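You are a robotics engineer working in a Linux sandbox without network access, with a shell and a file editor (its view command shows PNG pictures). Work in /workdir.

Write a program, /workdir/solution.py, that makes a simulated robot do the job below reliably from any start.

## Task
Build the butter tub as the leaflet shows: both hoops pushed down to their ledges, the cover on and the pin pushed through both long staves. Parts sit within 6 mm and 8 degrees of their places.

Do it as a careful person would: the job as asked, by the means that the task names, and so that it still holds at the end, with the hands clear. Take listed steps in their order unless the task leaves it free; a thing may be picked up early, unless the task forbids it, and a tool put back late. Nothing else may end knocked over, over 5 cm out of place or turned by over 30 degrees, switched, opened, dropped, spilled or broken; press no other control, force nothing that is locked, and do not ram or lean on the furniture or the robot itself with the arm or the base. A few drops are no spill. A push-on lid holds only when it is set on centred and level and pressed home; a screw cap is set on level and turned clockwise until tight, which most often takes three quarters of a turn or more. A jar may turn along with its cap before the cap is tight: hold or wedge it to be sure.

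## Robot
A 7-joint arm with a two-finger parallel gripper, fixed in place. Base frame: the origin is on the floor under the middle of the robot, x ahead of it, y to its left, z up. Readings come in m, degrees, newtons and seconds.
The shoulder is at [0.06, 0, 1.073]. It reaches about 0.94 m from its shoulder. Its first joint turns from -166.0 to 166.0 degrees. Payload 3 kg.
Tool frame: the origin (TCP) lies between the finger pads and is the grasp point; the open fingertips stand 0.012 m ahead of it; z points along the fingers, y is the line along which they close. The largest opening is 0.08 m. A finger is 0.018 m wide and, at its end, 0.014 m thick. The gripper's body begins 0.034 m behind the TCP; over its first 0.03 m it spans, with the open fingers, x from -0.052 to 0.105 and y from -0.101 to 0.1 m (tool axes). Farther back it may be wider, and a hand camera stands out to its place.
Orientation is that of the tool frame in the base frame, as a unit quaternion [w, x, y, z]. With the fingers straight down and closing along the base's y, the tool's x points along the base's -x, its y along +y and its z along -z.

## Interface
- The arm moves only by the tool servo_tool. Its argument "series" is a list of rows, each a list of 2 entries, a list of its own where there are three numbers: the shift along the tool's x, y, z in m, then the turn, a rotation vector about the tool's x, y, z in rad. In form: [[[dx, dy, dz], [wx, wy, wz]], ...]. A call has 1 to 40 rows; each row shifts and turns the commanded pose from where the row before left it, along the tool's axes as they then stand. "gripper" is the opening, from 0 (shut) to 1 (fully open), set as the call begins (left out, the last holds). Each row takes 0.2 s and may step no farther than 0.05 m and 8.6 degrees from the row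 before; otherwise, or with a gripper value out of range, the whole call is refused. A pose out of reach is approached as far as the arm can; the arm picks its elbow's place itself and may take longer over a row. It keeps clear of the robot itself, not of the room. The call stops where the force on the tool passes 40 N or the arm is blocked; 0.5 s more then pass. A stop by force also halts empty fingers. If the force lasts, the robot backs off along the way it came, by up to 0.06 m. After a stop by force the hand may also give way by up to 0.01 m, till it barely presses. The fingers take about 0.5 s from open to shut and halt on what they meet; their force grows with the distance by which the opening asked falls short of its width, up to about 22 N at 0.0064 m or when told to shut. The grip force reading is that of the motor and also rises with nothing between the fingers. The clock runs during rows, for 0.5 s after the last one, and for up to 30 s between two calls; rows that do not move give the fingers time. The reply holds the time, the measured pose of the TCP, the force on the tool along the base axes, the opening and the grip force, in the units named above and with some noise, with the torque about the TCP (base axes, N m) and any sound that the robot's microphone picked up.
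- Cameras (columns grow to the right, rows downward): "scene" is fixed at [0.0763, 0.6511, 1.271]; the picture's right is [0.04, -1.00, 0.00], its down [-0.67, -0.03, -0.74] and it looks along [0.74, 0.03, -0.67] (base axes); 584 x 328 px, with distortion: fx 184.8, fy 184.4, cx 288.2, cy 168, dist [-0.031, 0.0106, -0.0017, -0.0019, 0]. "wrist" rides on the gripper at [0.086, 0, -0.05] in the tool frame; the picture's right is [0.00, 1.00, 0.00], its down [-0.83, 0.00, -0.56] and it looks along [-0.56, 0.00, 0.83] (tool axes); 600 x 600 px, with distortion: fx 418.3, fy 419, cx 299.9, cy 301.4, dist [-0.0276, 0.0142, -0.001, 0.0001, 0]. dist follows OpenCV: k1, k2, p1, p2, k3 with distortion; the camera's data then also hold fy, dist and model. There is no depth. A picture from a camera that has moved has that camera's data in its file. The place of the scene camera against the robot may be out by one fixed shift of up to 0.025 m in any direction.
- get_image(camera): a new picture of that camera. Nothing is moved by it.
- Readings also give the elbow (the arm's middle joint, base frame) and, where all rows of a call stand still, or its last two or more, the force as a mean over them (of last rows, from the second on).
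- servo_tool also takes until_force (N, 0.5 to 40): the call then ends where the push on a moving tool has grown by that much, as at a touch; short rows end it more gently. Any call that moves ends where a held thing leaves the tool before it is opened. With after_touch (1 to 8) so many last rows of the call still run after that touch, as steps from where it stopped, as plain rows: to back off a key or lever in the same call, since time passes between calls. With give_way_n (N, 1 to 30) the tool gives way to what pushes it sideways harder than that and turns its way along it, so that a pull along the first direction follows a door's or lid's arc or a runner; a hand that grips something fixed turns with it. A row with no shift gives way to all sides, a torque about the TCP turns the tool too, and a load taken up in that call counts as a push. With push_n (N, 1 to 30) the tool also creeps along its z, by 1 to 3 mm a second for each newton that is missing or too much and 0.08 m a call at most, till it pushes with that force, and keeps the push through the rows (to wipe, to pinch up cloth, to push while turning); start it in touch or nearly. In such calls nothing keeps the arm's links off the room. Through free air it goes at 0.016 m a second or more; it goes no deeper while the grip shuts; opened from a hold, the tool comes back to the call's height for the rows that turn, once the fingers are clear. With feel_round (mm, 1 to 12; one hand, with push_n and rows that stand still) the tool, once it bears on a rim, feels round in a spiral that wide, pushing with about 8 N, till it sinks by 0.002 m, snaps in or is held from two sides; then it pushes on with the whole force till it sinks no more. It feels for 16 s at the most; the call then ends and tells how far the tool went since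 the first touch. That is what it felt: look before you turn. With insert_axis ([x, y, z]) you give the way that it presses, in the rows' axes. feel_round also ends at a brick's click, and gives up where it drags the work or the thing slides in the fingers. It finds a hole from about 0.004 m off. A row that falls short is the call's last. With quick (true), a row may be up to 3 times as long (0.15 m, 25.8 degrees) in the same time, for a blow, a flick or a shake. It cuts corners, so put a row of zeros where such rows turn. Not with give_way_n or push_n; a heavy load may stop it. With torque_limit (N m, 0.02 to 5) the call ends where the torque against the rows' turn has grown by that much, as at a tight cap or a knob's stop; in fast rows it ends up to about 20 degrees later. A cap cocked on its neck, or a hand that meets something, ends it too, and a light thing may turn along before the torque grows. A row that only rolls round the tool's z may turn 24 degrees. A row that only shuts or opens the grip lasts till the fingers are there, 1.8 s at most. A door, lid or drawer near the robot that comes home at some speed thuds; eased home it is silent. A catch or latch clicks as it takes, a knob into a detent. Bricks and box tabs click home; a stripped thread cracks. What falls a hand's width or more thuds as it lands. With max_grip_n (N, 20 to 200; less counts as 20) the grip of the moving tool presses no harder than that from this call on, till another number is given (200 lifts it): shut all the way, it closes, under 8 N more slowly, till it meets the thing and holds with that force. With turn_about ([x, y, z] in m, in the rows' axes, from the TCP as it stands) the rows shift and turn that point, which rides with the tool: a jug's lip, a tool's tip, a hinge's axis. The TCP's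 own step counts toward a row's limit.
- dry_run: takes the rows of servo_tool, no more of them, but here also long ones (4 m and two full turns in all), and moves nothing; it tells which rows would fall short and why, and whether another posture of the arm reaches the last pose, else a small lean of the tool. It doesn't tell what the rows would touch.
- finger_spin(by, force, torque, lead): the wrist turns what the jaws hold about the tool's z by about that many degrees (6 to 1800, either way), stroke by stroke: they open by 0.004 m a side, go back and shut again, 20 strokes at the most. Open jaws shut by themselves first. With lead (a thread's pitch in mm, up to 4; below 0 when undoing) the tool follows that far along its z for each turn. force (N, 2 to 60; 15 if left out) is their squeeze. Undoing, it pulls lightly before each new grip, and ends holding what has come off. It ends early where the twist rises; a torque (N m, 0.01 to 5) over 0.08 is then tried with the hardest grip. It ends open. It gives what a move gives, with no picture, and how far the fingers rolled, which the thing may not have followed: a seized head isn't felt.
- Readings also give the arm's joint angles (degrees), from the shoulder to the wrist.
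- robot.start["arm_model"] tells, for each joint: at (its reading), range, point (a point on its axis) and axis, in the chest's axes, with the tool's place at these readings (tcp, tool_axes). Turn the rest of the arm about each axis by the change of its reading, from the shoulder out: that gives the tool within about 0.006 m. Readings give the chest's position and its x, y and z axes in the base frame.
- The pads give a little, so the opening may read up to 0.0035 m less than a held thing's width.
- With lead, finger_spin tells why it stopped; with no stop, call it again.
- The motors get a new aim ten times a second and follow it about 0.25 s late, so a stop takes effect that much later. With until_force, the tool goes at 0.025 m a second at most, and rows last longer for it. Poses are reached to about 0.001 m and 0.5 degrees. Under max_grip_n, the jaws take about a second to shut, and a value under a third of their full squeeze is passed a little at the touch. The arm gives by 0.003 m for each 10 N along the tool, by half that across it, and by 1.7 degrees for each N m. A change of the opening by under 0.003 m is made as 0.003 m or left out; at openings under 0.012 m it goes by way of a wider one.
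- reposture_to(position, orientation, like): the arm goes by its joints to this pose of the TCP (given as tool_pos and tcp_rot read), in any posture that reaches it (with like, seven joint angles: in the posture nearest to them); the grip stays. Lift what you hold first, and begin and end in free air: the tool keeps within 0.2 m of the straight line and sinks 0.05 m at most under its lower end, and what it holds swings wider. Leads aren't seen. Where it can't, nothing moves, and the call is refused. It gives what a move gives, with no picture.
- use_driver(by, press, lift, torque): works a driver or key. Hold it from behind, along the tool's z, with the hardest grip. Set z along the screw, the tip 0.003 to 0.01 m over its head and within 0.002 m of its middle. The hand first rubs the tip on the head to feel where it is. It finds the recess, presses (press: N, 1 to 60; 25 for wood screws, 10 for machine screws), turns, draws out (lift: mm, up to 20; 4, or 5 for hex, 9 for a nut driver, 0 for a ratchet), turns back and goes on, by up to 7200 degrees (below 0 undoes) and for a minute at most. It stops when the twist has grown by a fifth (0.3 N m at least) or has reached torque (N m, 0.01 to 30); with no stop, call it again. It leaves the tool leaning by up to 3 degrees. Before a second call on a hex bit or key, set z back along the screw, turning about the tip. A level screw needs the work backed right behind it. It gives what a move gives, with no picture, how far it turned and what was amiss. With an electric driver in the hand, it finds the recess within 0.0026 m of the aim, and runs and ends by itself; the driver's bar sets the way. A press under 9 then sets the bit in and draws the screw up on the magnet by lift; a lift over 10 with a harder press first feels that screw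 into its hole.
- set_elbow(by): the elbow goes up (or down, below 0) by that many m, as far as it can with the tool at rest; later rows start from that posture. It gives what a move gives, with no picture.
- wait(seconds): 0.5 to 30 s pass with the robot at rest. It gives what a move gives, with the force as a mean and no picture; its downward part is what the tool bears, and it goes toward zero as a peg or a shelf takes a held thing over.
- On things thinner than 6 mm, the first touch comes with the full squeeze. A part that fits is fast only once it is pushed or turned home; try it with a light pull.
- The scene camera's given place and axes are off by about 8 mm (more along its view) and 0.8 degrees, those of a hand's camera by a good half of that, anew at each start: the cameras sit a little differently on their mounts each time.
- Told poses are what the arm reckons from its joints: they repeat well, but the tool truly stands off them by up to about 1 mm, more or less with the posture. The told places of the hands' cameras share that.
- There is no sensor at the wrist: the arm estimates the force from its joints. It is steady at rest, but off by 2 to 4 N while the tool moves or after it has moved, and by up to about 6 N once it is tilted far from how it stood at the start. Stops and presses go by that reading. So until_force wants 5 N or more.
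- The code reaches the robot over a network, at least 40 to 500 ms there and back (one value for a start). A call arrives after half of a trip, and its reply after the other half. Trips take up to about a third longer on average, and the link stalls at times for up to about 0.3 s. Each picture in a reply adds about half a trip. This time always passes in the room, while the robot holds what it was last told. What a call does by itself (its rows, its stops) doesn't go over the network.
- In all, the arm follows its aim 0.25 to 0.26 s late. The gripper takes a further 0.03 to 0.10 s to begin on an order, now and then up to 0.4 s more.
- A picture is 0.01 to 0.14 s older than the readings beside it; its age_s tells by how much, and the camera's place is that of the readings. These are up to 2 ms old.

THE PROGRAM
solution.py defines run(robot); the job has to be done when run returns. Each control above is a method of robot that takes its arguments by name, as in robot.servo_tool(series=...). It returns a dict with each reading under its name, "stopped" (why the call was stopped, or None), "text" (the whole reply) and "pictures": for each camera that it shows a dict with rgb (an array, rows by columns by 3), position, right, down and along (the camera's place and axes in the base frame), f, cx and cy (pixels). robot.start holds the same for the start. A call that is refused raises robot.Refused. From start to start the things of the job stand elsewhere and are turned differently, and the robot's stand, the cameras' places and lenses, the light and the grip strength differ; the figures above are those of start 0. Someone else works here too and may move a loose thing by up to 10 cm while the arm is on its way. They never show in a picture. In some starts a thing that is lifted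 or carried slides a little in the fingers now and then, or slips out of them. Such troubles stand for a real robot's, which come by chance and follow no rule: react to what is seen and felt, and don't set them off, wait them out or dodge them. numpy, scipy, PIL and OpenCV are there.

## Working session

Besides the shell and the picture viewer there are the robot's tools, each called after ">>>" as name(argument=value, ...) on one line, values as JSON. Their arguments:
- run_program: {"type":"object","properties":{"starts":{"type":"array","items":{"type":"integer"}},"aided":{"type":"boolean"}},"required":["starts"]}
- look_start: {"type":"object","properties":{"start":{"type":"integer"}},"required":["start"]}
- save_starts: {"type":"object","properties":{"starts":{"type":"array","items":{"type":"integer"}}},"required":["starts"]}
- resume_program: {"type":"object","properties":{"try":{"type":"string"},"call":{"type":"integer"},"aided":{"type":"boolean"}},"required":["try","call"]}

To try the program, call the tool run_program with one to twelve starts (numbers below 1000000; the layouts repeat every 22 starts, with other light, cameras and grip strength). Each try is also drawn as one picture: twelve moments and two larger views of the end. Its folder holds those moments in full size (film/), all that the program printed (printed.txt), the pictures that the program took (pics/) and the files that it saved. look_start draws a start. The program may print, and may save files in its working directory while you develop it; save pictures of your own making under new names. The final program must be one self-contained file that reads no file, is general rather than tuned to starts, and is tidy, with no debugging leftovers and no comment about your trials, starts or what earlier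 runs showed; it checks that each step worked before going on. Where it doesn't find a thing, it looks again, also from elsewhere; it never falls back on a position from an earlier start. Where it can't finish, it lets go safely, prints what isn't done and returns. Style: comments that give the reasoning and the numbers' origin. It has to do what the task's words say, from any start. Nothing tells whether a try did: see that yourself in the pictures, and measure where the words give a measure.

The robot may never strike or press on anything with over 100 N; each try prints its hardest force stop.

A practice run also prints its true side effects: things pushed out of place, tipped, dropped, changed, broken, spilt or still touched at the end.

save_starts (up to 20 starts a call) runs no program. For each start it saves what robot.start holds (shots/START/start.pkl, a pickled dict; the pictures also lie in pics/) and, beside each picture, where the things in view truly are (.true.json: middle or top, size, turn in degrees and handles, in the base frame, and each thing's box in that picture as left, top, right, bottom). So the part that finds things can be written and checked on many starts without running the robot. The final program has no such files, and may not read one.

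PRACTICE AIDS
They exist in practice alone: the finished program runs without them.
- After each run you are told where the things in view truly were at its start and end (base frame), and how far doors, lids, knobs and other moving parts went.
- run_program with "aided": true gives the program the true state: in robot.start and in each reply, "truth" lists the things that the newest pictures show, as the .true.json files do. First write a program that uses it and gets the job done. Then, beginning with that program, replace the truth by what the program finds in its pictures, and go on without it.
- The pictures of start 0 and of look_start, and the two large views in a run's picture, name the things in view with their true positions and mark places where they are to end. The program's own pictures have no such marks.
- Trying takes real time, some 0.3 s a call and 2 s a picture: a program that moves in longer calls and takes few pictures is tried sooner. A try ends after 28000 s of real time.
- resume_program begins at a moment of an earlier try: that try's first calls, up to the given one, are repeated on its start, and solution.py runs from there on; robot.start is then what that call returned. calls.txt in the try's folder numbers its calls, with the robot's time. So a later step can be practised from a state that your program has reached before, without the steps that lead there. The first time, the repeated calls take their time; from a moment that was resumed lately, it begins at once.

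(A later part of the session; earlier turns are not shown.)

```bash
cd /workdir/dev && cat src/50_finding.py
```

```text
# ------------------------------------------------------------------ finding the parts


def level_grid(middle, half, cell, z):
    ticks = np.arange(-half, half, cell)
    x, y = np.meshgrid(ticks + middle[0], ticks + middle[1])
    return np.dstack([x, y, np.full_like(x, z)]).astype(np.float32)


def peaks(image, count, apart_cells=9):
    """The highest local maxima as (row, column) pairs."""
    rows, columns = np.nonzero(image >= cv2.dilate(image, np.ones((apart_cells, apart_cells))))
    order = np.argsort(-image[rows, columns])[:count]
    return list(zip(rows[order], columns[order]))


def spot_tub(view):
    """The best match in one picture of the bottom's pale floor within its dark groove, at any distance."""
    ticks = np.arange(-18, 19) * 4.0
    r, a = np.hypot(ticks, ticks[:, None]), np.arctan2(ticks[:, None], ticks)
    sector = np.floor(a / (np.pi / 3)) % 6
    light = np.log(view.brightness + 5)
    found = []
    for depth in 0.2 * 1.06 ** np.arange(23):
        ahead = view.eye + depth * view.T[:3, 2] / max(-view.T[2, 2], 0.5)
        grid = level_grid(ahead, 1.1 * depth, 4 * MM, view.eye[2] - depth)
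        flat = view.sample(view.pixels(grid), light)
        steps = []
        for k in range(6):
            floor, groove = (sector == k) & (r < 50) & (r > 30), (sector == k) & (r > 57) & (r < 65)
            steps.append(cv2.filter2D(flat, -1, floor / floor.sum() - groove / groove.sum()))
        # The weakest sector is left out: a stave may hide it.
        contrast = np.sort(steps, 0)[1:4].mean(0) * view.shows(grid)
        found += [(contrast[cell], grid[cell]) for cell in peaks(contrast, 2)]
    found.sort(key=lambda f: -f[0])
    floors = [rate(fit(Part(FLOOR, pose(rot(2, yaw), place - 26 * MM * UP)), [view], reaches=(10, 8, 5, 3, 2),
                       stiffness=LEVEL / 25), [view]) for _, place in found[:5] for yaw in (0, 12 * DEG, 24 * DEG)]
    best = max(floors, key=lambda floor: floor.gain)
    tub = fit(Part(BOTTOM, best.T), [view], reaches=(2, 2), stiffness=LEVEL / 25)
    tub.score = best.score
    return tub


def nearest_turn(T, like, period):
    """A symmetric part's pose, turned about its z by whole periods to lie nearest to another."""
    angle = heading(T[:3, :3].T @ like[:3, 0])
    return T @ pose(rot(2, np.round(angle / period) * period))


def lay(shape, top, views, middle, half, heights, yaws, count, without=NO_BOXES, cell=2.5 * MM):
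    """Likely poses of a level part: its edges at the height top are correlated with the pictures' edges."""
    on_top = (np.abs(shape.points[:, 2] - top) < MM) & (np.abs(shape.along[:, 2]) < 0.1)
    found = []
    for z in heights:
        grid = level_grid(middle, half, cell, z + top)
        field = np.zeros((2,) + grid.shape[:2], np.float32)
        looks = np.ones(grid.shape[:2], np.float32)
        for view in views:
            edges = view.broad_edges(without)
            for k in range(4):
                value, shown = view.evidence(grid, level_dir(k * np.pi / 4), edges)
                field[k % 2] += value if k < 2 else -value
            looks += shown
        field /= looks
        for yaw in yaws:
            xy = np.round(shape.points[on_top] @ rot(2, yaw).T / cell).astype(int)[:, :2]
            reach = np.abs(xy).max()
            angle = 2 * (heading(shape.along[on_top]) + yaw)
            match = 0
            for plane, wave in zip(field, (np.cos(angle), np.sin(angle))):
                kernel = np.zeros((2 * reach + 1,) * 2, np.float32)
                np.add.at(kernel, (xy[:, 1] + reach, xy[:, 0] + reach), wave)
                match = match + cv2.filter2D(plane, -1, kernel, borderType=cv2.BORDER_CONSTANT)
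            found += [(match[c], pose(rot(2, yaw), grid[c] - top * UP)) for c in peaks(match, count)]
    found.sort(key=lambda f: -f[0])
    parts = []
    for _, T in found:
        near = [p for p in parts if apart(T, p.T)[0] < 0.04]
        if len(parts) < count and len(near) < 3 and not any(close_to(T, p.T, 0.012, 20 * DEG) for p in near):
            parts.append(Part(shape, T))
    return parts


def showing(views, point, most=10):
    """The views that have the point in the picture, the nearest first."""
    return sorted((v for v in views if v.shows(point)), key=lambda v: norm(v.eye - point))[:most]


def space_lines(views, floor, ceiling):
    """Straight edges in space (n, 2, 3): segments paired across two views and borne out by the others."""
    f = np.linspace(0.08, 0.92, 7)[:, None]
    rays = [view.rays(view.segments) for view in views]
    planes = [unit(np.cross(r[:, 0], r[:, 1])) for r in rays]
    lines, merits = [np.zeros((0, 2, 3))], [np.zeros(0)]
    for a, view in enumerate(views):
        others = sorted((b for b, v in enumerate(views) if norm(v.eye - view.eye) > 0.03),
                        key=lambda b: norm(views[b].eye - view.eye))[:7]
        source, ends = [np.zeros(0, int)], [np.zeros((0, 2, 3))]
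        for b in others[:5]:
            slant = rays[a] @ planes[b].T
            depth = planes[b] @ (views[b].eye - view.eye) / np.where(np.abs(slant) < 1e-9, 1e-9, slant)
            z = view.eye[2] + depth * rays[a][..., 2:]
            i, j = np.nonzero(((z > floor) & (z < ceiling) & (depth > 0.08)).all(1)
                              & (np.abs(planes[a] @ planes[b].T) < np.cos(7 * DEG)))
            P = view.eye + depth[i, :, j, None] * rays[a][i]
            start, way = views[b].segments[j, 0], views[b].segments[j, 1] - views[b].segments[j, 0]
            s = dot(views[b].pixels(P) - start[:, None], way[:, None]) / dot(way, way)[:, None]
            shared = np.minimum(s[:, 1], 1) - np.maximum(s[:, 0], 0)
            keep = shared > 0.4 * np.maximum(1, s[:, 1] - s[:, 0])
            source.append(i[keep])
            ends.append(P[keep])
        source, ends = np.concatenate(source), np.concatenate(ends)
        way = ends[:, 1:] - ends[:, :1]
        points = ends[:, :1] + f * way
        found = np.zeros(len(ends))
        looks = np.zeros(len(ends))
        for b in others:
            value, shown = views[b].evidence(points, way)
            found += np.clip(value, 0, 1).mean(1) ** 2
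            looks += shown.mean(1)
        # One of the views is the pair's own, so it proves nothing.
        merit = (found - 0.8) / np.maximum(looks - 1, min(2, len(views) - 2))
        order = np.argsort(-merit)
        best = order[np.unique(source[order], return_index=True)[1]]
        best = best[merit[best] > 0.3]
        lines.append(ends[best])
        merits.append(merit[best])
    return merged(np.concatenate(lines), np.concatenate(merits))


def merged(lines, merits):
    """Drop lines that lie along a better one; gives the rest, and how many stand behind each."""
    length = norm(lines[:, 1] - lines[:, 0], axis=1)
    left, kept, votes = np.ones(len(lines), bool), [], []
    for k in np.argsort(-merits * np.sqrt(length)):
        if left[k]:
            offset = lines - lines[k].mean(0)
            s = offset @ unit(lines[k, 1] - lines[k, 0])
            same = left & ((dot(offset, offset) - s * s < (2.5 * MM) ** 2) & (np.abs(s) < length[k] / 2 + 0.012)).all(1)
            left &= ~same
            kept.append(k)
            votes.append(same.sum())
    return lines[kept], np.array(votes, int)


def rough_scores(shape, poses, fields):
    """A quick score for many poses: the mean evidence at a few of the edge points that face the cameras."""
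    i = shape.sparse
    normals, offsets = shape.normals[i], dot(shape.normals[i], shape.points[i, None])
    out = []
    for T in np.array_split(poses.astype(np.float32), len(poses) // 1500 + 1):
        turn = np.swapaxes(T[:, :3, :3], 1, 2)
        points, along = np.float32(shape.points[i]) @ turn + T[:, None, :3, 3], np.float32(shape.along[i]) @ turn
        found = total = 0
        for view, field in fields:
            eye = dot(turn, (view.eye - T[:, :3, 3])[:, None])
            facing = (eye @ normals[:, 0].T > offsets[:, 0]) | (eye @ normals[:, 1].T > offsets[:, 1])
            value, shown = view.evidence(points, along, field)
            found += np.minimum(value, 1) * facing
            total += facing * (0.25 + 0.75 * shown)
        # A guess that merely runs along one strong line must not pass for a part: its weakest region counts double.
        shares = found @ shape.regions / (total @ shape.regions + 1)
        out.append(0.6 * shares.mean(1) + 0.4 * shares.min(1))
    return np.concatenate(out)


def poses_along(shape, line, floor):
    """Poses that lay one of the shape's straight edges along a line in space, in all turns about it."""
    length = norm(line[1] - line[0])
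    along = unit(line[1] - line[0])
    frame = pose(axes(along, UP if abs(along[2]) < 0.9 else (1, 0, 0)), line.mean(0))
    poses = [np.zeros((0, 4, 4))]
    for start, end, turns in shape.anchors:
        spare = norm(end - start) - length
        if -8 * MM < spare < max(1.2 * length, 0.015):
            rolls = frame @ pose(rot(2, np.arange(turns) * 2 * np.pi / turns))
            for sign in (1, -1):
                for slide in (0,) if spare < 7 * MM else (-spare / 2, spare / 2):
                    own = pose(axes(sign * (end - start), (1, 0.01, 0)), (start + end) / 2 + slide * unit(end - start))
                    poses.append(rolls @ inv(own))
    poses = np.concatenate(poses)
    low = apply(poses, shape.points[shape.sparse])[..., 2].min(1) - floor
    return poses[(low > -7 * MM) & (low < 0.05)]


def climb(shape, poses, merit, sizes=(2.5, 2.5, 1.5, 1.5, 1)):
    """Improve rough poses by small steps (sizes, in mm) along and about each of their own axes."""
    scores = merit(poses)
    for size in sizes:
        steps = np.concatenate([np.eye(6), -np.eye(6)]) * size * MM * [1, 1, 1, 18, 18, 50]
        moves = np.array([nudged(np.eye(4), shape.middle, step) for step in steps])
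        trial = merit((poses[:, None] @ moves).reshape(-1, 4, 4)).reshape(-1, 12)
        # Try all the helpful steps at once as well.
        ahead, back = trial[:, :6], trial[:, 6:]
        helps = np.sign(ahead - back) * (np.maximum(ahead, back) > scores[:, None])
        R = from_rotvec(helps @ steps[:6, 3:])
        joint = poses @ pose(R, shape.middle - R @ shape.middle + helps @ steps[:6, :3])
        options = np.concatenate([poses[:, None] @ moves, joint[:, None], poses[:, None]], 1)
        trial = np.c_[trial, merit(joint), scores]
        poses, scores = options[np.arange(len(poses)), trial.argmax(1)], trial.max(1)
    return poses, scores


def upright_edges(fields, grid, count=25):
    """Places on a level grid above which the pictures show an upright edge.

    A standing stave is seen end on from above, so its sides seldom give long segments.
    """
    found = looks = 0
    for height in np.linspace(0.03, 0.12, 6):
        for view, field in fields.items():
            value, shown = view.evidence(grid + np.float32(height * UP), UP, field)
            found, looks = found + np.minimum(value, 1), looks + shown
    return [grid[cell] for cell in peaks(np.float32(found / (looks + 12)), count, 7)]


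def poses_standing(shape, foot, heights):
    """Poses of a stave that stands with one of its sides at this place."""
    turns = pose(rot(2, np.arange(36) * 10 * DEG))
    return np.concatenate([pose(p=(*foot[:2], z)) @ turns @ pose(p=(-4 * MM, side * 0.019, 0))
                           for z in heights for side in (-1, 1)])


def rough_guesses(shape, seeds, fields):
    """Parts with rough scores, from the best few poses of each seed (an array of poses)."""
    groups = {}
    for poses in filter(len, seeds):
        near = showing(fields, apply(poses, shape.middle[None])[:, 0].mean(0), 7)
        if len(near) > 1:
            scores = rough_scores(shape, poses, [(view, fields[view]) for view in near[:5]])
            groups.setdefault(frozenset(near), []).append(poses[np.argsort(-scores)[:4]])
    guesses = []
    for near, poses in groups.items():
        merit = partial(rough_scores, shape, fields=[(view, fields[view]) for view in near])
        guesses += [Part(shape, T, score) for T, score in zip(*climb(shape, np.concatenate(poses), merit))]
    return guesses


HALF_TURNS = (np.eye(3), rot(0, np.pi), rot(2, np.pi), rot(1, np.pi))


def turned_staves(shape, middle):
    """The four ways in which a stave may fill the same slab; middle is the pose of the slab's middle."""
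    return [Part(shape, middle @ pose(R) @ pose(p=(-4.5 * MM, 0, -shape.height / 2))) for R in HALF_TURNS]


def slab(stave):
    return stave.T @ pose(p=(4.5 * MM, 0, stave.shape.height / 2))


def best_turn(stave, views, cover):
    """Fit all four ways of lying. The best one comes back, with its lead over the next as a share."""
    rivals = [rate(fit(p, views, cover, (4, 3, 2, 2)), views, cover) for p in turned_staves(stave.shape, slab(stave))]
    rivals.sort(key=lambda p: -p.gain)
    rivals[0].lead = (rivals[0].gain - rivals[1].gain) / max(rivals[0].gain, 100)
    return rivals[0]


def clash(part, others, depth=2.5 * MM):
    """Whether the part would reach into one of the others."""
    fixed = solid(others)
    return len(fixed) > 0 and gaps(placed(part.T, part.shape.core), fixed).min() < -depth


def find_board(tub, views):
    """The board lies under the tub, square with one of the floor's ten flats, unless the tub was moved."""
    turns = np.arange(10) * 36 * DEG
    for guess in (lambda: [Part(BOARD, tub.T @ pose(rot(2, turn))) for turn in turns],
                  lambda: lay(BOARD, RACK_HEIGHT * MM, views, tub.middle, 0.5, [tub.T[2, 3]], np.arange(180) * 2 * DEG, 12)):
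        boards = [rate(fit(board, views, reaches=(5, 4, 3, 2, 2), stiffness=LEVEL), views) for board in guess()]
        board = max(boards, key=lambda b: b.gain)
        if board.score > 0.35:
            return board
    return None


def slid_poses(part, views, reach, turn, turns=17, count=8):
    """Likely poses of a part that may have been slid and turned by up to so much."""
    shifts = level_grid((0, 0), reach, reach / 40, 0)
    fields = [(view, view.broad_edges(), seen(part, view)[::4]) for view in views]
    found = []
    for T in (nudged(part.T, part.middle, np.r_[0, 0, 0, yaw * UP]) for yaw in np.unique(np.linspace(-turn, turn, turns))):
        merit = sum(view.evidence(shifts[:, :, None] + np.float32(apply(T, part.shape.points[i])),
                                  part.shape.along[i] @ T[:3, :3].T, field)[0].sum(2) for view, field, i in fields)
        found += [(merit[cell], shifted(T, shifts[cell])) for cell in peaks(np.float32(merit), 2)]
    return [T for _, T in sorted(found, key=lambda f: -f[0])[:count]]


def unexplained(lines, parts, within=3 * MM):
    """Which lines do not run along or within one of the parts."""
    if not len(lines) or not parts:
        return np.ones(len(lines), bool)
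    points = lines[:, :1] + np.linspace(0.1, 0.9, 5)[:, None] * (lines[:, 1:] - lines[:, :1])
    return (point_gaps(points.reshape(-1, 3), boxes_of(parts)).min(1).reshape(-1, 5) > within).mean(1) > 0.3


def find_staves(lines, views, known, floor, grid, wanted):
    """Up to so many staves that the known parts leave unexplained.

    The known parts are blanked out of the pictures, and so are those found first, which may hide the later ones.
    Only the last search leaves them in, for a stave that has fallen into the tub shows against nothing else.
    """
    staves, tried, attempt = [], [], 0
    lines = lines[(norm(lines[:, 1] - lines[:, 0], axis=1) > 0.022) & (lines[..., 2].max(1) > floor + 3 * MM)]
    while attempt < 5 and len(staves) < wanted:
        last = attempt == 4
        lines = lines[unexplained(lines, known + staves, 2.5 * MM)]
        taken = NO_BOXES if last else grown(boxes_of(small(known + staves)), 1.5 * MM)
        fields = {view: view.broad_edges(taken) for view in views}
        feet = upright_edges(fields, grid) if attempt else []
        stands = [floor + BOARD_THICKNESS + 0.026] if last else [floor, floor + BOARD_THICKNESS]
        guesses, fixed = [], solid(known + staves)
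        for shape in (SHORT, LONG):
            seeds = [poses_along(shape, line, floor) for line in lines] + [poses_standing(shape, foot, stands) for foot in feet]
            if last:
                seeds = [poses[gaps(placed(poses, shape.core), fixed, 0).min(1) > -2.5 * MM] for poses in filter(len, seeds)]
            guesses += rough_guesses(shape, seeds, fields)
        count, misses = len(staves), 0
        for guess in sorted(guesses, key=lambda g: -g.score):
            if guess.score < 0.15 or misses >= (25 if attempt else 3) or len(staves) >= wanted:
                break
            if clash(guess, known + staves) or any(same_slab(guess, p, 6 * MM, 15 * DEG) for p in tried):
                continue
            start, stave = Part(guess.shape, guess.T), settle(guess, views, known + staves)
            if stave:
                staves.append(stave)
            else:
                misses += 1
                tried += [start] * (attempt > 0)
        attempt = max(attempt + 1, 4 if attempt and len(staves) == count else 0)
    return staves


def busy_share(stave, views, cover):
    """The share of the stave's broad faces on which the views show edges; a true stave's faces are plain."""
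    y, z = np.meshgrid((-9, -3, 3, 9), [h for h in np.r_[14:46:6, 63:90:6, 106:146:6] if h * MM < stave.shape.height - 0.01])
    busy = []
    for view in views:
        facing = unit(apply(inv(stave.T), view.eye) - stave.shape.middle)[0]
        if abs(facing) > 0.55:
            x = (facing > 0) * np.where(z < 53, 14, np.where(z < 96, 11, 8))
            points = apply(stave.T, np.c_[x.ravel(), y.ravel(), z.ravel()] * MM)
            u = view.pixels(points[view.shows(points) & ~hidden(view.eye, points, cover)])
            busy += list(view.lookup(view.edges, u)[:, 3])
    return np.mean(busy) if len(busy) >= 20 else 0.0


def find_leaflet(lines, board):
    """The leaflet's stand as a part with one box: its page is the sloping plane that holds the most line length."""
    floor = board.T[2, 3] - BOARD_THICKNESS
    lines = lines[(apply(inv(board.T), lines.mean(1))[:, 1] > 0.12) & (lines[..., 2].mean(1) > floor + 0.015)]
    length = norm(lines[:, 1] - lines[:, 0], axis=1)
    best, most = None, 0.5
    for yaw in np.arange(-40, 41, 1.0) * DEG:
        for slope in np.arange(14, 47, 2.0) * DEG:
            R = board.T[:3, :3] @ rot(2, yaw) @ rot(0, -slope)
            depth = lines @ R[:, 1]
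            on = np.abs(depth[:, 0] - depth[:, 1]) < 4 * MM
            near = np.abs(depth[on, 0] - depth[on, :1]) < 3 * MM
            if on.any() and (near @ length[on]).max() > most:
                most = (near @ length[on]).max()
                best = R, lines[on][near[(near @ length[on]).argmax()]].reshape(-1, 3) @ R
    if best is None:
        return None
    R, on = best
    # An A3 page, 420 by 297 mm: what has not been seen of its width may lie on either side.
    left, right = on[:, 0].min() / MM, on[:, 0].max() / MM
    depth = np.median(on[:, 1])
    foot = (floor - R[2, 1] * depth) / R[2, 2] / MM
    page = box((min(left, right - 420) - 8, max(right, left + 420) + 8), (depth / MM - 5, depth / MM + 150), (foot - 20, foot + 310))
    core = box((left + 20, right - 20), (depth / MM + 8, depth / MM + 40), (foot, foot + 280))
    return Part(Shape("leaflet", [outline(rectangle((0, 10), (0, 10)), 0)], [page], [core]), pose(R))


def settle(guess, views, others):
    """The stave that a guess comes to, of whichever kind and way of lying fits best; None if the fit is poor."""
    near = showing(views, guess.middle, 7)
    if len(near) < 2:
        return None
    cover = near_boxes(guess, near, solid(others))
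    if rate(fit(guess, near, cover, (4, 3, 2)), near, cover).score < 0.35:
        return None
    stave = best_turn(guess, near, cover)
    # The other kind shares one end with it.
    kind = LONG if stave.shape is SHORT else SHORT
    for end in (0, stave.shape.height - kind.height):
        other = rate(fit(Part(kind, stave.T @ pose(p=(0, 0, end))), near, cover, (3, 2)), near, cover)
        if other.gain > 0.6 * stave.gain:
            stave = max(stave, best_turn(other, near, cover), key=lambda p: p.gain)
    sure = stave.score > 0.48 and stave.lead > 0.1 and busy_share(stave, near, cover) < 2 * stave.score - 0.78
    return stave if sure and not clash(stave, others, 1.5 * MM) else None


def same_slab(a, b, distance, angle):
    A, B = slab(a), slab(b)
    return (a.shape is b.shape and norm(A[:3, 3] - B[:3, 3]) < distance
            and np.abs(dot(A[:3, :3].T, B[:3, :3].T)).min() > np.cos(angle))


def solid(parts):
    """The boxes within the parts: what lies behind them is hidden for certain."""
    return np.concatenate([NO_BOXES] + [placed(p.T, p.shape.core) for p in parts])


def small(parts):
    """The parts whose images may be blanked out in a search: all but the board and the leaflet, which lie behind others."""
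    return [p for p in parts if p.shape.size < 0.15]


def best_of(guesses, views, others, reaches=(7, 5, 3, 2, 2)):
    """Fit the guesses; the best one that is well borne out and takes no other part's room, or None."""
    found = []
    for guess in guesses:
        near = showing(views, guess.middle, 6)
        if len(near) > 1 and not clash(guess, others, 6 * MM):
            cover = near_boxes(guess, near, solid(others))
            if rate(fit(guess, near, cover, reaches), near, cover).score > 0.4 and not clash(guess, others):
                found.append(guess)
    return max(found, key=lambda p: p.score, default=None)


def find_flat(shape, views, others, middle, half, floor):
    """A hoop or the cover, lying on the table, on the board, or across the board's edge."""
    yaws = np.arange(18) * 10 * DEG if shape is COVER else [0]
    taken = grown(boxes_of(small(others)), 1.5 * MM)
    guesses = lay(shape, 17 * MM, views, middle, half, floor + np.array([1, 10, 18]) * MM, yaws, 9, taken)
    found = best_of([Part(shape, guess.T) for guess in guesses], views, others)
    # Across the board's edge, or tipped onto its rim, the part leans by up to 12 degrees. One rim may
    # also be taken for the other, so the likeliest places are tried at more heights and leans.
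    tips = [nudged(np.eye(4), shape.middle, np.r_[0, 0, 0, 9 * DEG * level_dir(k * np.pi / 3)]) for k in range(6)]
    for guess in ([found] if found else []) + guesses[:4]:
        if found and found.score > 0.6:
            break
        level = pose(axes(UP, guess.T[:3, 0]), np.r_[guess.middle[:2], floor + BOARD_THICKNESS])
        trials = [shifted(level, z * MM * UP) for z in (-10, -4, 0, 6)] + [shifted(level, -2 * MM * UP) @ tip for tip in tips]
        found = max(filter(None, [found, best_of([Part(shape, T) for T in trials], views, others)]),
                    key=lambda p: p.score, default=None)
    return found


def dull_rods(views, board, z, without, cell=2.5 * MM):
    """Poses of a level pin at this height along the dullest narrow strips on the table, with the head at either end."""
    grid = level_grid(board.middle, 0.62, cell, z)
    found = looks = 0
    for view in views:
        pixels = view.pixels(grid)
        shown = view.lookup(view.uncovered(view.free.copy(), without), pixels) * np.float32(norm(view.eye - grid, axis=2) ** -3)
        found, looks = found + view.sample(pixels, view.dullness) * shown, looks + shown
    flat = np.where(looks > 0, found / np.maximum(looks, 1e-6), np.nan).astype(np.float32)
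    best, yaws = np.zeros(flat.shape, np.float32), np.zeros(flat.shape)
    for yaw in np.arange(60) * 3 * DEG:
        step = np.round(level_dir(yaw + np.pi / 2)[1::-1] * 0.012 / cell).astype(int)
        ridge = np.minimum(flat - np.roll(flat, step, (0, 1)), flat - np.roll(flat, -step, (0, 1)))
        xy = np.round(np.linspace(-0.08, 0.08, 64)[:, None] * level_dir(yaw)[:2] / cell).astype(int)
        kernel = np.zeros((2 * np.abs(xy).max() + 1,) * 2, np.float32)
        np.add.at(kernel, tuple((xy[:, ::-1] + np.abs(xy).max()).T), 1)
        match = cv2.filter2D(np.tanh(np.nan_to_num(ridge) / 0.5), -1, kernel, borderType=cv2.BORDER_CONSTANT)
        best, yaws = np.maximum(best, match), np.where(match > best, yaw, yaws)
    best *= within(apply(inv(board.T), grid), TABLE_AREA)
    return [pose(axes(side * level_dir(yaws[cell]), -UP), grid[cell]) @ pose(p=-PIN.middle)
            for cell in peaks(best, 8, 21) for side in (-1, 1)]


def pin_by_tone(T, views, cover):
    """The pin that a guess comes to; the guess is also tried slid along its length and tipped."""
    merit = partial(pin_scores, views=views, cover=cover)
    poses = pose(axes(T[:3, 2], (1e-3, 0, -1)), T[:3, 3]) @ np.array([
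        nudged(np.eye(4), PIN.middle, np.array([0, 0, slide * MM, 0, tip * DEG, 0]))
        for slide in range(-36, 37, 4) for tip in (0, -7, 7, -16, 16)])
    poses, scores = climb(PIN, poses[np.argsort(-merit(poses))[:2]], merit, (3, 3, 2, 2, 1, 1))
    return rate(fit(Part(PIN, poses[scores.argmax()]), views, cover, (3, 2, 2)), views, cover)


def pin_by_edges(T, views, cover):
    """The pin near a guess, which in the sun may be its shadow."""
    fits = [fit(Part(PIN, slid), views, cover, (3, 2, 2)) for slid in slid_poses(Part(PIN, T), views, 0.05, 8 * DEG, 9, 4)]
    return max((rate(pin, views, cover) for pin in fits), key=lambda pin: pin.score)


def find_pins(views, others, board):
    """What may be the pin, on the table, on the board, on its rests or leaning on something; the likeliest first."""
    floor, taken = board.T[2, 3] - BOARD_THICKNESS, boxes_of(small(others))
    guesses = [Part(PIN, T) for z in (27, 17, 7, 40) for T in dull_rods(views, board, floor + z * MM, taken)]
    pins = []
    for way, guess in product((pin_by_tone, pin_by_edges), guesses):
        near = showing(views, guess.middle, 6)
        if len(near) > 1 and (way is pin_by_tone or all(pin.score < 0.55 for pin in pins)):
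            pin = way(guess.T, near, near_boxes(guess, near, solid(others)))
            if pin.score > 0.36 and pin.middle[2] > floor and not clash(pin, others):
                pins.append(pin)
    return sorted(pins, key=lambda pin: -pin.score)
```

```bash
cd /workdir/dev && cat src/70_scene.py
```

```text
# ------------------------------------------------------------------ what stands where

KIT = {LONG: 2, SHORT: 8, LIGHT_HOOP: 1, DARK_HOOP: 1, COVER: 1, PIN: 1}
STAVES, HOOPS = (LONG, SHORT), (LIGHT_HOOP, DARK_HOOP)
RACKS_MIDDLE = np.array([np.mean(RACK_SLOTS), np.mean(RACK_ROWS), 0]) * MM
# The staves' places in the leaflet's order: the two long ones, those at the back, those in front.
# Of the short ones, those beside a long one come first, while their other side is still free.
ORDER = (0, 5, 1, 4, 2, 3, 6, 9, 7, 8)
HOOPED_LEAN = -0.7      # degrees; a hoop draws the staves in till their joints are shut


def stave_for(k):
    """The kind of stave that belongs in the k-th of the ten places round the tub."""
    return SHORT if k % 5 else LONG


def below(z):
    return np.array([box((-2000, 2000), (-2000, 2000), (z / MM - 300, z / MM))])


def sliding_in(views):
    """The stiffness for a fit of something that slides on a level. A single view cannot tell a turn."""
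    return SLIDING * [1, 1, 1, 1, 1, 1 if len(views) > 1 else 1e4]


def out_from_shoulder(points):
    return norm((points - SHOULDER)[..., :2], axis=-1)


class Scene:
    """The parts as last seen, and the ways to look at them."""

    def __init__(self, arm):
        self.arm = arm
        self.tub = self.board = self.leaflet = None
        self.surveyed = False
        self.loose = []             # parts that lie about
        self.built = {}             # parts in their places, by the place's name
        self.pushed = set()         # the kinds of hoop that were felt on their ledges
        self.strays = np.zeros((0, 2, 3))       # edges of whatever else stands up from the table
        self.phantoms = []          # finds that close looks did not bear out
        self.slides = []            # from and to which poses parts were to be slid or pushed; none is made twice
        self.misses = []            # where a part would not go down
        self.rounds = 0             # how often it has looked round again
        self.views = []             # pictures taken since the hand last touched anything
        # Till the table is known, the hand keeps above the height at which it started.
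        self.unknown = below(min(arm.T[2, 3] - 0.04, SHOULDER[2] - 0.06))

    @property
    def floor(self):
        return self.tub.T[2, 3] - BOARD_THICKNESS

    @property
    def clutter(self):
        return np.concatenate([NO_BOXES] + [post(line, self.floor) for line in self.strays])

    def parts(self, *without):
        fixtures = [p for p in (self.tub, self.board, self.leaflet) if p]
        return [p for p in fixtures + self.loose + list(self.built.values()) if p not in without]

    def obstacles(self, *without):
        table = below(self.floor) if self.board else NO_BOXES
        return np.concatenate([ROBOT_BULK, table, self.unknown, self.clutter, boxes_of(self.parts(*without))])

    def missing(self, shape):
        return KIT[shape] - sum(p.shape is shape for p in self.parts())

    def on_board(self, *point):
        return apply(self.board.T, point)

    def look(self, eye, target, rolls=None):
        view = look(self.arm, eye, target, self.obstacles(), rolls)
        if view:
            self.views.append(view)
        return view

    def find_tub(self):
        """Sweep the hand camera round from on high till it shows the tub's bottom."""
        tub = spot_tub(self.arm.picture())
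        self.arm.servo(shifted(self.arm.T, max(0.03, SHOULDER[2] + 0.02 - self.arm.T[2, 3]) * UP))
        for reach, azimuth in [(r, a * DEG) for r in (0.55, 0.35, 0.75) for a in (20, 60, 100, -20, -60, -100)]:
            if tub.score > 0.55:
                break
            way = level_dir(azimuth)
            view = self.look(SHOULDER + 0.75 * reach * way + 0.16 * UP, SHOULDER + reach * way - 0.35 * UP)
            tub = spot_tub(view) if view else tub
        if tub.score <= 0.55:
            raise Trouble("the tub's bottom is not to be seen")
        self.tub = tub

    def find_board(self):
        """See the tub from several sides, which gives a first calibration; then find the board."""
        tub = self.tub
        # The leaflet on its stand is the tallest thing near the work, at 0.26 m.
        self.unknown = below(tub.T[2, 3] + 0.265)
        inward = heading(SHOULDER - tub.middle) + 0.4 * np.sin(2 * self.rounds)
        sightings = []
        for side, lean, roll in ((0, 0.17, 0), (75, 0.15, 70), (-75, 0.15, -70), (0, 0.01, 130), (0, 0.06, -130)):
            eye = tub.middle + lean * level_dir(inward + side * DEG) + 0.35 * UP
            view = self.look(eye, tub.middle, (roll + np.array([0, -25, 25, -50, 50])) * DEG)
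            own = view and spot_tub(view)
            if own and own.score > 0.5 and norm(own.middle - tub.middle) < 0.15:
                own.T = nearest_turn(own.T, (sightings[0][2] if sightings else own).T, 36 * DEG)
                sightings.append((0, view, own))
        if len(sightings) < 3:
            self.rounds += 1
            raise Trouble("the tub's bottom is not to be seen from enough sides")
        tub.T = sightings[0][2].T
        calibrate(self.arm.calibration, [tub], sightings)
        self.views = [view for _, view, _ in sightings]
        self.board = find_board(tub, self.views)
        if not self.board:
            self.rounds += 1
            raise Trouble("the board is not to be seen")
        tub.T = nearest_turn(tub.T, self.board.T, 36 * DEG)

    def recalibrate(self, views):
        """Many views of the racks and the tub fix the camera's place to a few tenths of a millimetre."""
        for reaches in ((10, 7, 4, 2), (7, 4, 2), (5, 3, 2)):
            parts = [self.tub, self.board]
            sightings = [(k, view, rate(fit(Part(p.shape, p.T), [view], reaches=reaches, stiffness=LOOSE / 4), [view]))
                         for k, p in enumerate(parts) for view in views]
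            calibrate(self.arm.calibration, parts, [s for s in sightings if s[2].score > 0.3])

    def scan(self, stations):
        """Look from each station; each later round stands 0.04 m off to another side."""
        aside = 0.04 * level_dir(2.4 * self.rounds) * (self.rounds > 0)
        for eye, target in stations:
            self.look(self.on_board(*eye) + aside, self.on_board(*target))

    def survey(self):
        """Look over the whole board and find the kit's parts and all that stands about."""
        self.find_tub()
        self.find_board()
        self.scan(RIGHT_STATIONS)
        self.recalibrate(self.views)
        self.leaflet = find_leaflet(space_lines(self.views, self.floor, self.floor + 0.3)[0], self.board)
        if self.leaflet:
            self.unknown = below(self.floor + 0.2)      # a long stave may stand anywhere
        self.scan(STAVE_STATIONS)
        self.recalibrate(self.views)
        self.search(self.views)
        self.comb()
        self.unknown, self.surveyed = NO_BOXES, True

    def comb(self):
        """The hand could run into a stave that stands unseen, so missing ones are sought first, most where odd edges show."""
        spots = [self.on_board(x, y, 0) for x, y in product((-0.47, -0.33, -0.19, -0.05), (-0.13, 0.05))]
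        while spots and any(self.missing(shape) > 0 for shape in STAVES):
            hints = np.concatenate([self.strays.reshape(-1, 3), [part.middle for part in self.parts()]])
            spots.sort(key=lambda spot: np.exp(-(norm((hints - spot)[:, :2], axis=1) / 0.1) ** 2).sum())
            self.look_round(spots.pop(), 0.16)

    def search(self, views):
        """Find the missing parts in these views; what else stands up in them is kept as clutter."""
        lines, votes = space_lines(views, self.floor - 4 * MM, self.floor + 0.3)
        near = (np.abs(apply(inv(self.board.T), lines.mean(1))[:, :2] - (-0.05, 0)) < (0.7, 0.35)).all(1)
        lines, votes = lines[near], votes[near]
        for shape, x in product((LIGHT_HOOP, DARK_HOOP, COVER), (0.3, -0.3)):
            if self.missing(shape):
                self.adopt([find_flat(shape, views, self.parts(), self.on_board(x, 0, 0), 0.38, self.floor)])
        wanted = self.missing(LONG) + self.missing(SHORT)
        if wanted > 0:
            x, y = np.meshgrid(np.arange(-0.66, 0.36, 0.003), np.arange(-0.26, 0.26, 0.003))
            grid = np.float32(apply(self.board.T, np.dstack([x, y, 0 * x])))
            self.adopt(find_staves(lines, views, self.parts(), self.floor, grid, wanted))
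        if self.missing(PIN):
            self.adopt(find_pins(views, self.parts(), self.board))
        odd = (votes >= 3) & (lines[..., 2].max(1) > self.floor + 0.025) & unexplained(lines, self.parts(), 6 * MM)
        unseen = sum(view.shows(self.strays.mean(1)) for view in views) < 4
        self.strays = np.concatenate([lines[odd], self.strays[unseen & unexplained(self.strays, self.parts(), 6 * MM)]])

    def adopt(self, finds):
        """Take finds for parts of the kit. One that has proved false before has to be very clear."""
        for part in filter(None, finds):
            refuted = any(p.shape is part.shape and norm(p.middle - part.middle) < 0.015 for p in self.phantoms)
            if (part.shape in STAVES or self.missing(part.shape)) and (part.score > 0.55 or not refuted):
                self.loose.append(part)

    def review(self, views):
        """Bring the known parts up to date with these views, forget those that have gone, and seek the missing."""
        self.refit_board(showing(views, self.on_board(*RACKS_MIDDLE), 4))
        near = showing(views, self.tub.middle + 0.1 * UP, 7)
        if len(near) > 2:
            for k in self.review_tub(near, 0.2):
                if LIGHT_HOOP not in self.built:        # staves within a hoop cannot go anywhere
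                    self.forget(self.built[k])
        for part in self.loose + [self.built[shape] for shape in (COVER, PIN) if shape in self.built]:
            near = showing(views, part.middle, 6)
            if len(near) > 2 and not self.update(part, near, 0.36):
                self.forget(part)
        if len(views) > 2:
            self.search(views)
        self.sort_out()

    def review_tub(self, views, least):
        """Refit the tub, its staves and its hoops; gives the places of the staves that the views do not bear out."""
        found, doubtful = self.refit_tub(views), []
        # Staves that have settled in the groove may turn that fit by 2 degrees, so the floor counts more while it shows.
        bottom = self.refit(self.tub, views, (5, 3, 2, 2), SLIDING)
        if bottom.score > 0.45 and not self.pushed:
            self.tub.T = bottom.T
        for k in (0, 5) if COVER in self.built else range(10):
            shape, stave = stave_for(k), self.built.get(k)
            if stave or self.missing(shape):
                cover = near_boxes(self.tub, views, solid(self.parts(stave)))
                fits = [rate(fit(Part(self.crown(k), groove_place(self, k, lean).T), views, cover, (5, 3, 2), SLIDING), views, cover)
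                        for lean in ([HOOPED_LEAN] if self.pushed else (0, 2, -2, -4, -6, -8))]
                # An empty place scores about 0.1, a stave 0.4 to 0.8. Most staves stand upright.
                crown = max(fits, key=lambda f: f.score + 0.1 * (f is fits[0]))
                if crown.score > (least if stave else 0.4):
                    self.built[k] = stave = stave or Part(shape, crown.T)
                    stave.T, stave.score = crown.T, crown.score
                elif stave and crown.shown > 150:
                    doubtful.append(k)
        for shape in self.pushed:
            hoop = self.built[shape]
            hoop.T = self.tub.T @ pose(p=HOME[shape] * UP)
            hoop.T = self.refit(hoop, views, (3, 2), SLIDING).T
        if not self.refit_tub(views) and not found:
            raise Trouble("the tub is not to be seen")
        return doubtful

    def sort_out(self):
        """Parts that have come to their places count as built, and those that have left them as loose."""
        others = self.loose + [self.built.pop(shape) for shape in (COVER, PIN) if shape in self.built]
        self.loose = []
        for part in others:
            name = place_of(self, part)
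            if name is None or name in self.built:
                self.loose.append(part)
            else:
                self.built[name] = part

    def forget(self, part):
        self.loose = [p for p in self.loose if p is not part]
        self.built = {name: p for name, p in self.built.items() if p is not part}

    def rise(self):
        """Go up out of the work, and keep above it: a long stave may stand anywhere now."""
        self.views = []
        if self.arm.T[2, 3] < self.floor + 0.2:
            self.arm.feel(shifted(self.arm.T, (self.floor + 0.22 - self.arm.T[2, 3]) * UP), force=12, step=0.02)
        self.unknown = below(self.floor + 0.2)

    def look_round(self, point, wide=0.13):
        """Look at a place from all sides, from above anything that may stand there now."""
        self.rise()
        middle = np.r_[point[:2], self.floor + 0.02]
        start = heading(self.arm.T[:3, 3] - middle)
        for k in range(7):
            way = level_dir(start + k * 2 * np.pi / 7)
            self.look(middle + wide * way + 0.31 * UP, middle + 0.25 * wide * way)
        self.review(self.views)
        self.unknown = NO_BOXES

    def look_into_tub(self):
        """Three pictures from above, which show the tops of all the staves; once there are hoops, more from the side."""
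        top = self.tub.T[:3, 3] + SHORT_TOP * UP
        start, wide = heading(self.arm.T[:3, 3] - top), 0.14 if self.pushed else 0.09
        eyes = [top + wide * level_dir(start + k * 120 * DEG) + 0.21 * UP for k in range(3)]
        return list(filter(None, (self.look(eye, top - 0.02 * UP) for eye in eyes)))

    def look_at_holes(self):
        """Fit the long staves to pictures from where the pin comes, which show both holes."""
        holes = apply(self.tub.T, HOLE_HEIGHT * UP)
        eyes = [holes + self.tub.T[:3, :3] @ (0.15 * level_dir(a * DEG) + 0.09 * UP) for a in (-30, 0, 30)]
        views = list(filter(None, (self.look(eye, holes) for eye in eyes)))
        if len(views) > 1:
            self.review_tub(views, 0.3)
            for k in (0, 5):
                stave = self.built[k]
                crown = fit(Part(self.crown(k), stave.T), views, solid(self.parts(stave)), (4, 3, 2, 2), LEVEL)
                stave.T = crown.T if norm(crown.middle - stave.middle) < 2.5 * MM else stave.T

    def look_everywhere(self):
        self.rise()
        self.rounds += 1
        self.scan(RIGHT_STATIONS + STAVE_STATIONS)
        self.review(self.views)
        self.unknown = NO_BOXES

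    def inspect(self, part, count=2, distance=0.22):
        """Take close pictures of a part from sides that show much of it and lie well apart."""
        ways = np.array([np.cos(e) * level_dir(a) + np.sin(e) * UP
                         for e in (48 * DEG, 68 * DEG) for a in np.arange(10) * 36 * DEG])
        eyes = part.middle + distance * ways
        points, cover = apply(part.T, part.shape.points[::4]), boxes_of(self.parts(part, self.board, self.tub))
        merit = np.array([1 - hidden(eye, points, cover).mean() for eye in eyes])
        merit += 0.4 * np.abs(ways @ part.T[:3, 0]) * (part.shape in STAVES) - 8 * np.maximum(0, out_from_shoulder(eyes) - 0.7)
        views = []
        for _ in range(count + 3):
            spread = np.min([angle_between(ways, v.eye - part.middle) for v in views] + [np.full(len(ways), 45 * DEG)], 0)
            k = np.argmax(merit + 1.5 * spread - 0.4 * norm(eyes - self.arm.T[:3, 3], axis=1))
            merit[k] = -np.inf
            views += filter(None, [self.look(eyes[k], part.middle)])
            if len(views) == count:
                break
        return views

    def refit(self, part, views, reaches=(5, 3, 2, 2), stiffness=LOOSE):
        """A copy of the part fitted to the views, with the other parts in the way."""
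        cover = near_boxes(part, views, solid(self.parts(part)))
        return rate(fit(Part(part.shape, part.T), views, cover, reaches, stiffness), views, cover)

    def stand_under(self, shape, T):
        """The height of what an upright stave stands on. Its steps look alike, so pictures alone may miss it by 3 mm."""
        foot = T[:3, 3]
        if shape not in STAVES or T[2, 2] < np.cos(8 * DEG):
            return None
        in_tub = norm((foot - self.tub.T[:3, 3])[:2]) < 0.07
        height = self.floor + BOARD_THICKNESS * within(apply(inv(self.board.T), foot), BOARD_AREA) + GROOVE_FLOOR * in_tub
        return height if abs(foot[2] - height) < 7 * MM else None

    def sunken(self, part):
        """Whether the part would reach into the board or the table, by more than a fit can be off."""
        points = apply(part.T, part.shape.points)
        ground = self.floor + BOARD_THICKNESS * within(apply(inv(self.board.T), points), BOARD_AREA, 6 * MM)
        return (points[:, 2] < ground - 4.5 * MM).any()

    def update(self, part, views, least=0.42):
        """Fit a part anew from where it was; False if the views do not bear it out there or close by."""
        cover = near_boxes(part, views, solid(self.parts(part)))

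        def attempt(T, reaches):
            stand = self.stand_under(part.shape, T)
            if stand is None:
                return rate(fit(Part(part.shape, T), views, cover, reaches), views, cover)
            return rate(fit(Part(part.shape, shifted(T, (stand - T[2, 3]) * UP)), views, cover, reaches, STANDING), views, cover)

        fits = [attempt(part.T, (3, 2, 2)), attempt(part.T, (10, 7, 4, 3, 2, 2))]
        if max(f.score for f in fits) < 0.66:
            steps = [d * MM * axis for axis in part.T[:3, :3].T for d in (-7, 7)]
            steps += [d * MM * part.T[:3, 0 if part.shape is COVER else 2] for d in (-28, -16, 16, 28)]
            fits += ([way(part.T, views, cover) for way in (pin_by_tone, pin_by_edges)] if part.shape is PIN
                     else [attempt(shifted(part.T, step), (8, 5, 3, 2, 2)) for step in steps])
        best = likeliest_fit([f for f in fits if not self.sunken(f)], part.T)
        if best and part.shape in STAVES and part in self.loose and len(views) > 1:
            turned = best_turn(best, views, cover)
            best = turned if turned.gain > 1.1 * best.gain and not self.sunken(turned) else best
        if best and best.score > least:
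            part.T, part.score = best.T, best.score
            return True
        # A part that the others hide cannot be said to have gone.
        return attempt(part.T, ()).shown < 60 * len(views)

    def crown(self, k):
        return crown_shape(stave_for(k), tuple(side for side in (-1, 1) if (k + side) % 10 not in self.built))

    def whole_tub(self):
        """The tub's bottom and what shows of the parts on it, as one part. A hoop counts once it is down."""
        own = inv(self.tub.T)
        parts = {name: p for name, p in self.built.items() if name not in HOOPS or name in self.pushed}
        edges = [carried(own @ p.T, (self.crown(name) if p.shape in STAVES else p.shape).edges) for name, p in parts.items()
                 if p.shape is not SHORT or COVER not in parts]
        return Part(Shape("tub", edges + [BOTTOM.edges], BOTTOM.boxes, placed(own, solid([self.tub, *parts.values()]))), self.tub.T)

    def refit_tub(self, views, cover=NO_BOXES):
        """The tub slides on the board at a nudge, and what is built on it goes along. False if it is not found.

        A single view, half filled by the held part, can only follow a shift of up to 3 mm; several find the tub farther off.
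        """
        whole, several = self.whole_tub(), len(views) > 1
        cover = np.concatenate([cover, near_boxes(whole, views, solid(self.loose))])

        def attempt(T):
            return rate(fit(Part(whole.shape, T), views, cover, (5, 4, 3, 2, 2), sliding_in(views)), views, cover)

        tub = attempt(whole.T)
        if tub.shown < 400:
            return True
        if tub.score < (0.3 if several else 0.45):
            rivals = map(attempt, slid_poses(whole, views, 0.12 if several else 0.03, 32 * DEG * several))
            tub = max([tub, *rivals], key=lambda p: p.score + (0.04 if tub.score < 0.3 else 0.08) * (p is tub))
        if not self.built:      # the floor's ten flats look alike
            tub.T = nearest_turn(tub.T, self.board.T, 36 * DEG)
        self.tub.score = tub.score
        if tub.score < 0.22 if several else tub.score < 0.13 or norm(tub.middle - whole.middle) > 3 * MM:
            return False
        for part in self.built.values():
            part.T = tub.T @ inv(self.tub.T) @ part.T
        self.tub.T = tub.T
        return True

    def refit_board(self, views, cover=NO_BOXES):
        """The board, too, may be pushed along with all that lies on it. It is known by its racks, if they are near."""
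        board, cover = self.board, np.concatenate([cover, solid(self.parts(self.board))])
        views = [view for view in views if norm(view.eye - self.on_board(*RACKS_MIDDLE)) < 0.42]

        def attempt(T, reaches=(8, 5, 3, 2, 2)):
            return rate(fit(Part(RACKS, T), views, cover, reaches, sliding_in(views)), views, cover)

        unmoved = views and attempt(board.T, ())
        if not views or unmoved.shown < 800 or unmoved.score > 0.5:
            return
        racks = attempt(board.T)
        if racks.score < 0.45:      # by less than half the slots' spacing, since they look alike
            racks = max([racks] + [attempt(T) for T in slid_poses(unmoved, views, 0.026, 3 * DEG)], key=lambda p: p.gain)
        points = RACKS.points[np.concatenate([seen(unmoved, view, cover) for view in views])]
        moved = norm(apply(racks.T, points) - apply(unmoved.T, points), axis=1).mean()
        if racks.score > max(0.45, unmoved.score + 0.15) and moved > 1.5 * MM:
            # A small shift may be an old one, and the tub is looked at far more often than the racks.
            kept = [self.leaflet] + [self.tub, *self.built.values()] * int(moved < 3 * MM)
            motion = racks.T @ inv(board.T)
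            for part in [p for p in self.parts(*kept) if within(apply(inv(board.T), p.middle), BOARD_AREA)]:
                part.T = motion @ part.T

    def check(self, part):
        """Look closely at a part, unless that has just been done; if it has gone, look for it."""
        close = [v for v in self.views if norm(v.eye - part.middle) < 0.28 and angle_between(v.T[:3, 2], part.middle - v.eye) < 15 * DEG]
        views = close if len(close) > 1 else self.inspect(part)
        self.refit_board(views)
        if len(views) > 1 and self.update(part, views):
            part.doubts = 0
            return views
        part.doubts += 1
        if part.doubts > 1:
            self.forget(part)
            self.phantoms.append(part)
        self.look_round(part.middle)
        raise Trouble(f"the {part.shape.name} was not where it had been seen")


def post(line, floor):
    """A box from the table up to a line in space."""
    way = (line[1] - line[0]) * [1, 1, 0]
    half = norm(way) / 2 / MM + 3
    return placed(pose(rot(2, heading(way)), (*line.mean(0)[:2], floor)),
                  np.array([box((-half, half), (-3, 3), (0, (line[:, 2].max() - floor) / MM + 2))]))


# Eye and target in the board's frame. These show the leaflet's stand and what lies right of the tub.
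RIGHT_STATIONS = ([((x, -0.08, 0.39), (0.9 * x, 0.16, 0.03)) for x in (0.0, 0.15, 0.3, 0.45)]
                  + [((x, -0.2, 0.36), (0.9 * x + 0.05, -0.1, 0)) for x in (0.55, 0.42)]
                  + [((x, -0.26, 0.37), (x + 0.03, -0.08, 0)) for x in (0.28, 0.12)])
# Slanting views from the front and along the racks, which show standing
# staves, and views from above. Neighbours are some 0.13 m apart, so that each place is in five or more of them.
STAVE_STATIONS = ([((x, -0.34, 0.31), (x - 0.02, -0.06, 0.02)) for x in (0.0, -0.14, -0.28, -0.42)]
                  + [((-0.58, -0.22, 0.33), (-0.42, -0.06, 0.02))]
                  + [((x, -0.1, 0.37), (x - 0.03, -0.04, 0)) for x in (-0.52, -0.39, -0.26, -0.13)]
                  + [((-0.06, 0.0, 0.3), (-0.28, 0.0, 0.02))]
                  + [((x, 0.06, 0.35), (x - 0.03, 0.05, 0)) for x in (-0.18, -0.31, -0.44)]
                  + [((-0.5, 0.0, 0.31), (-0.26, 0.0, 0.02))])
```

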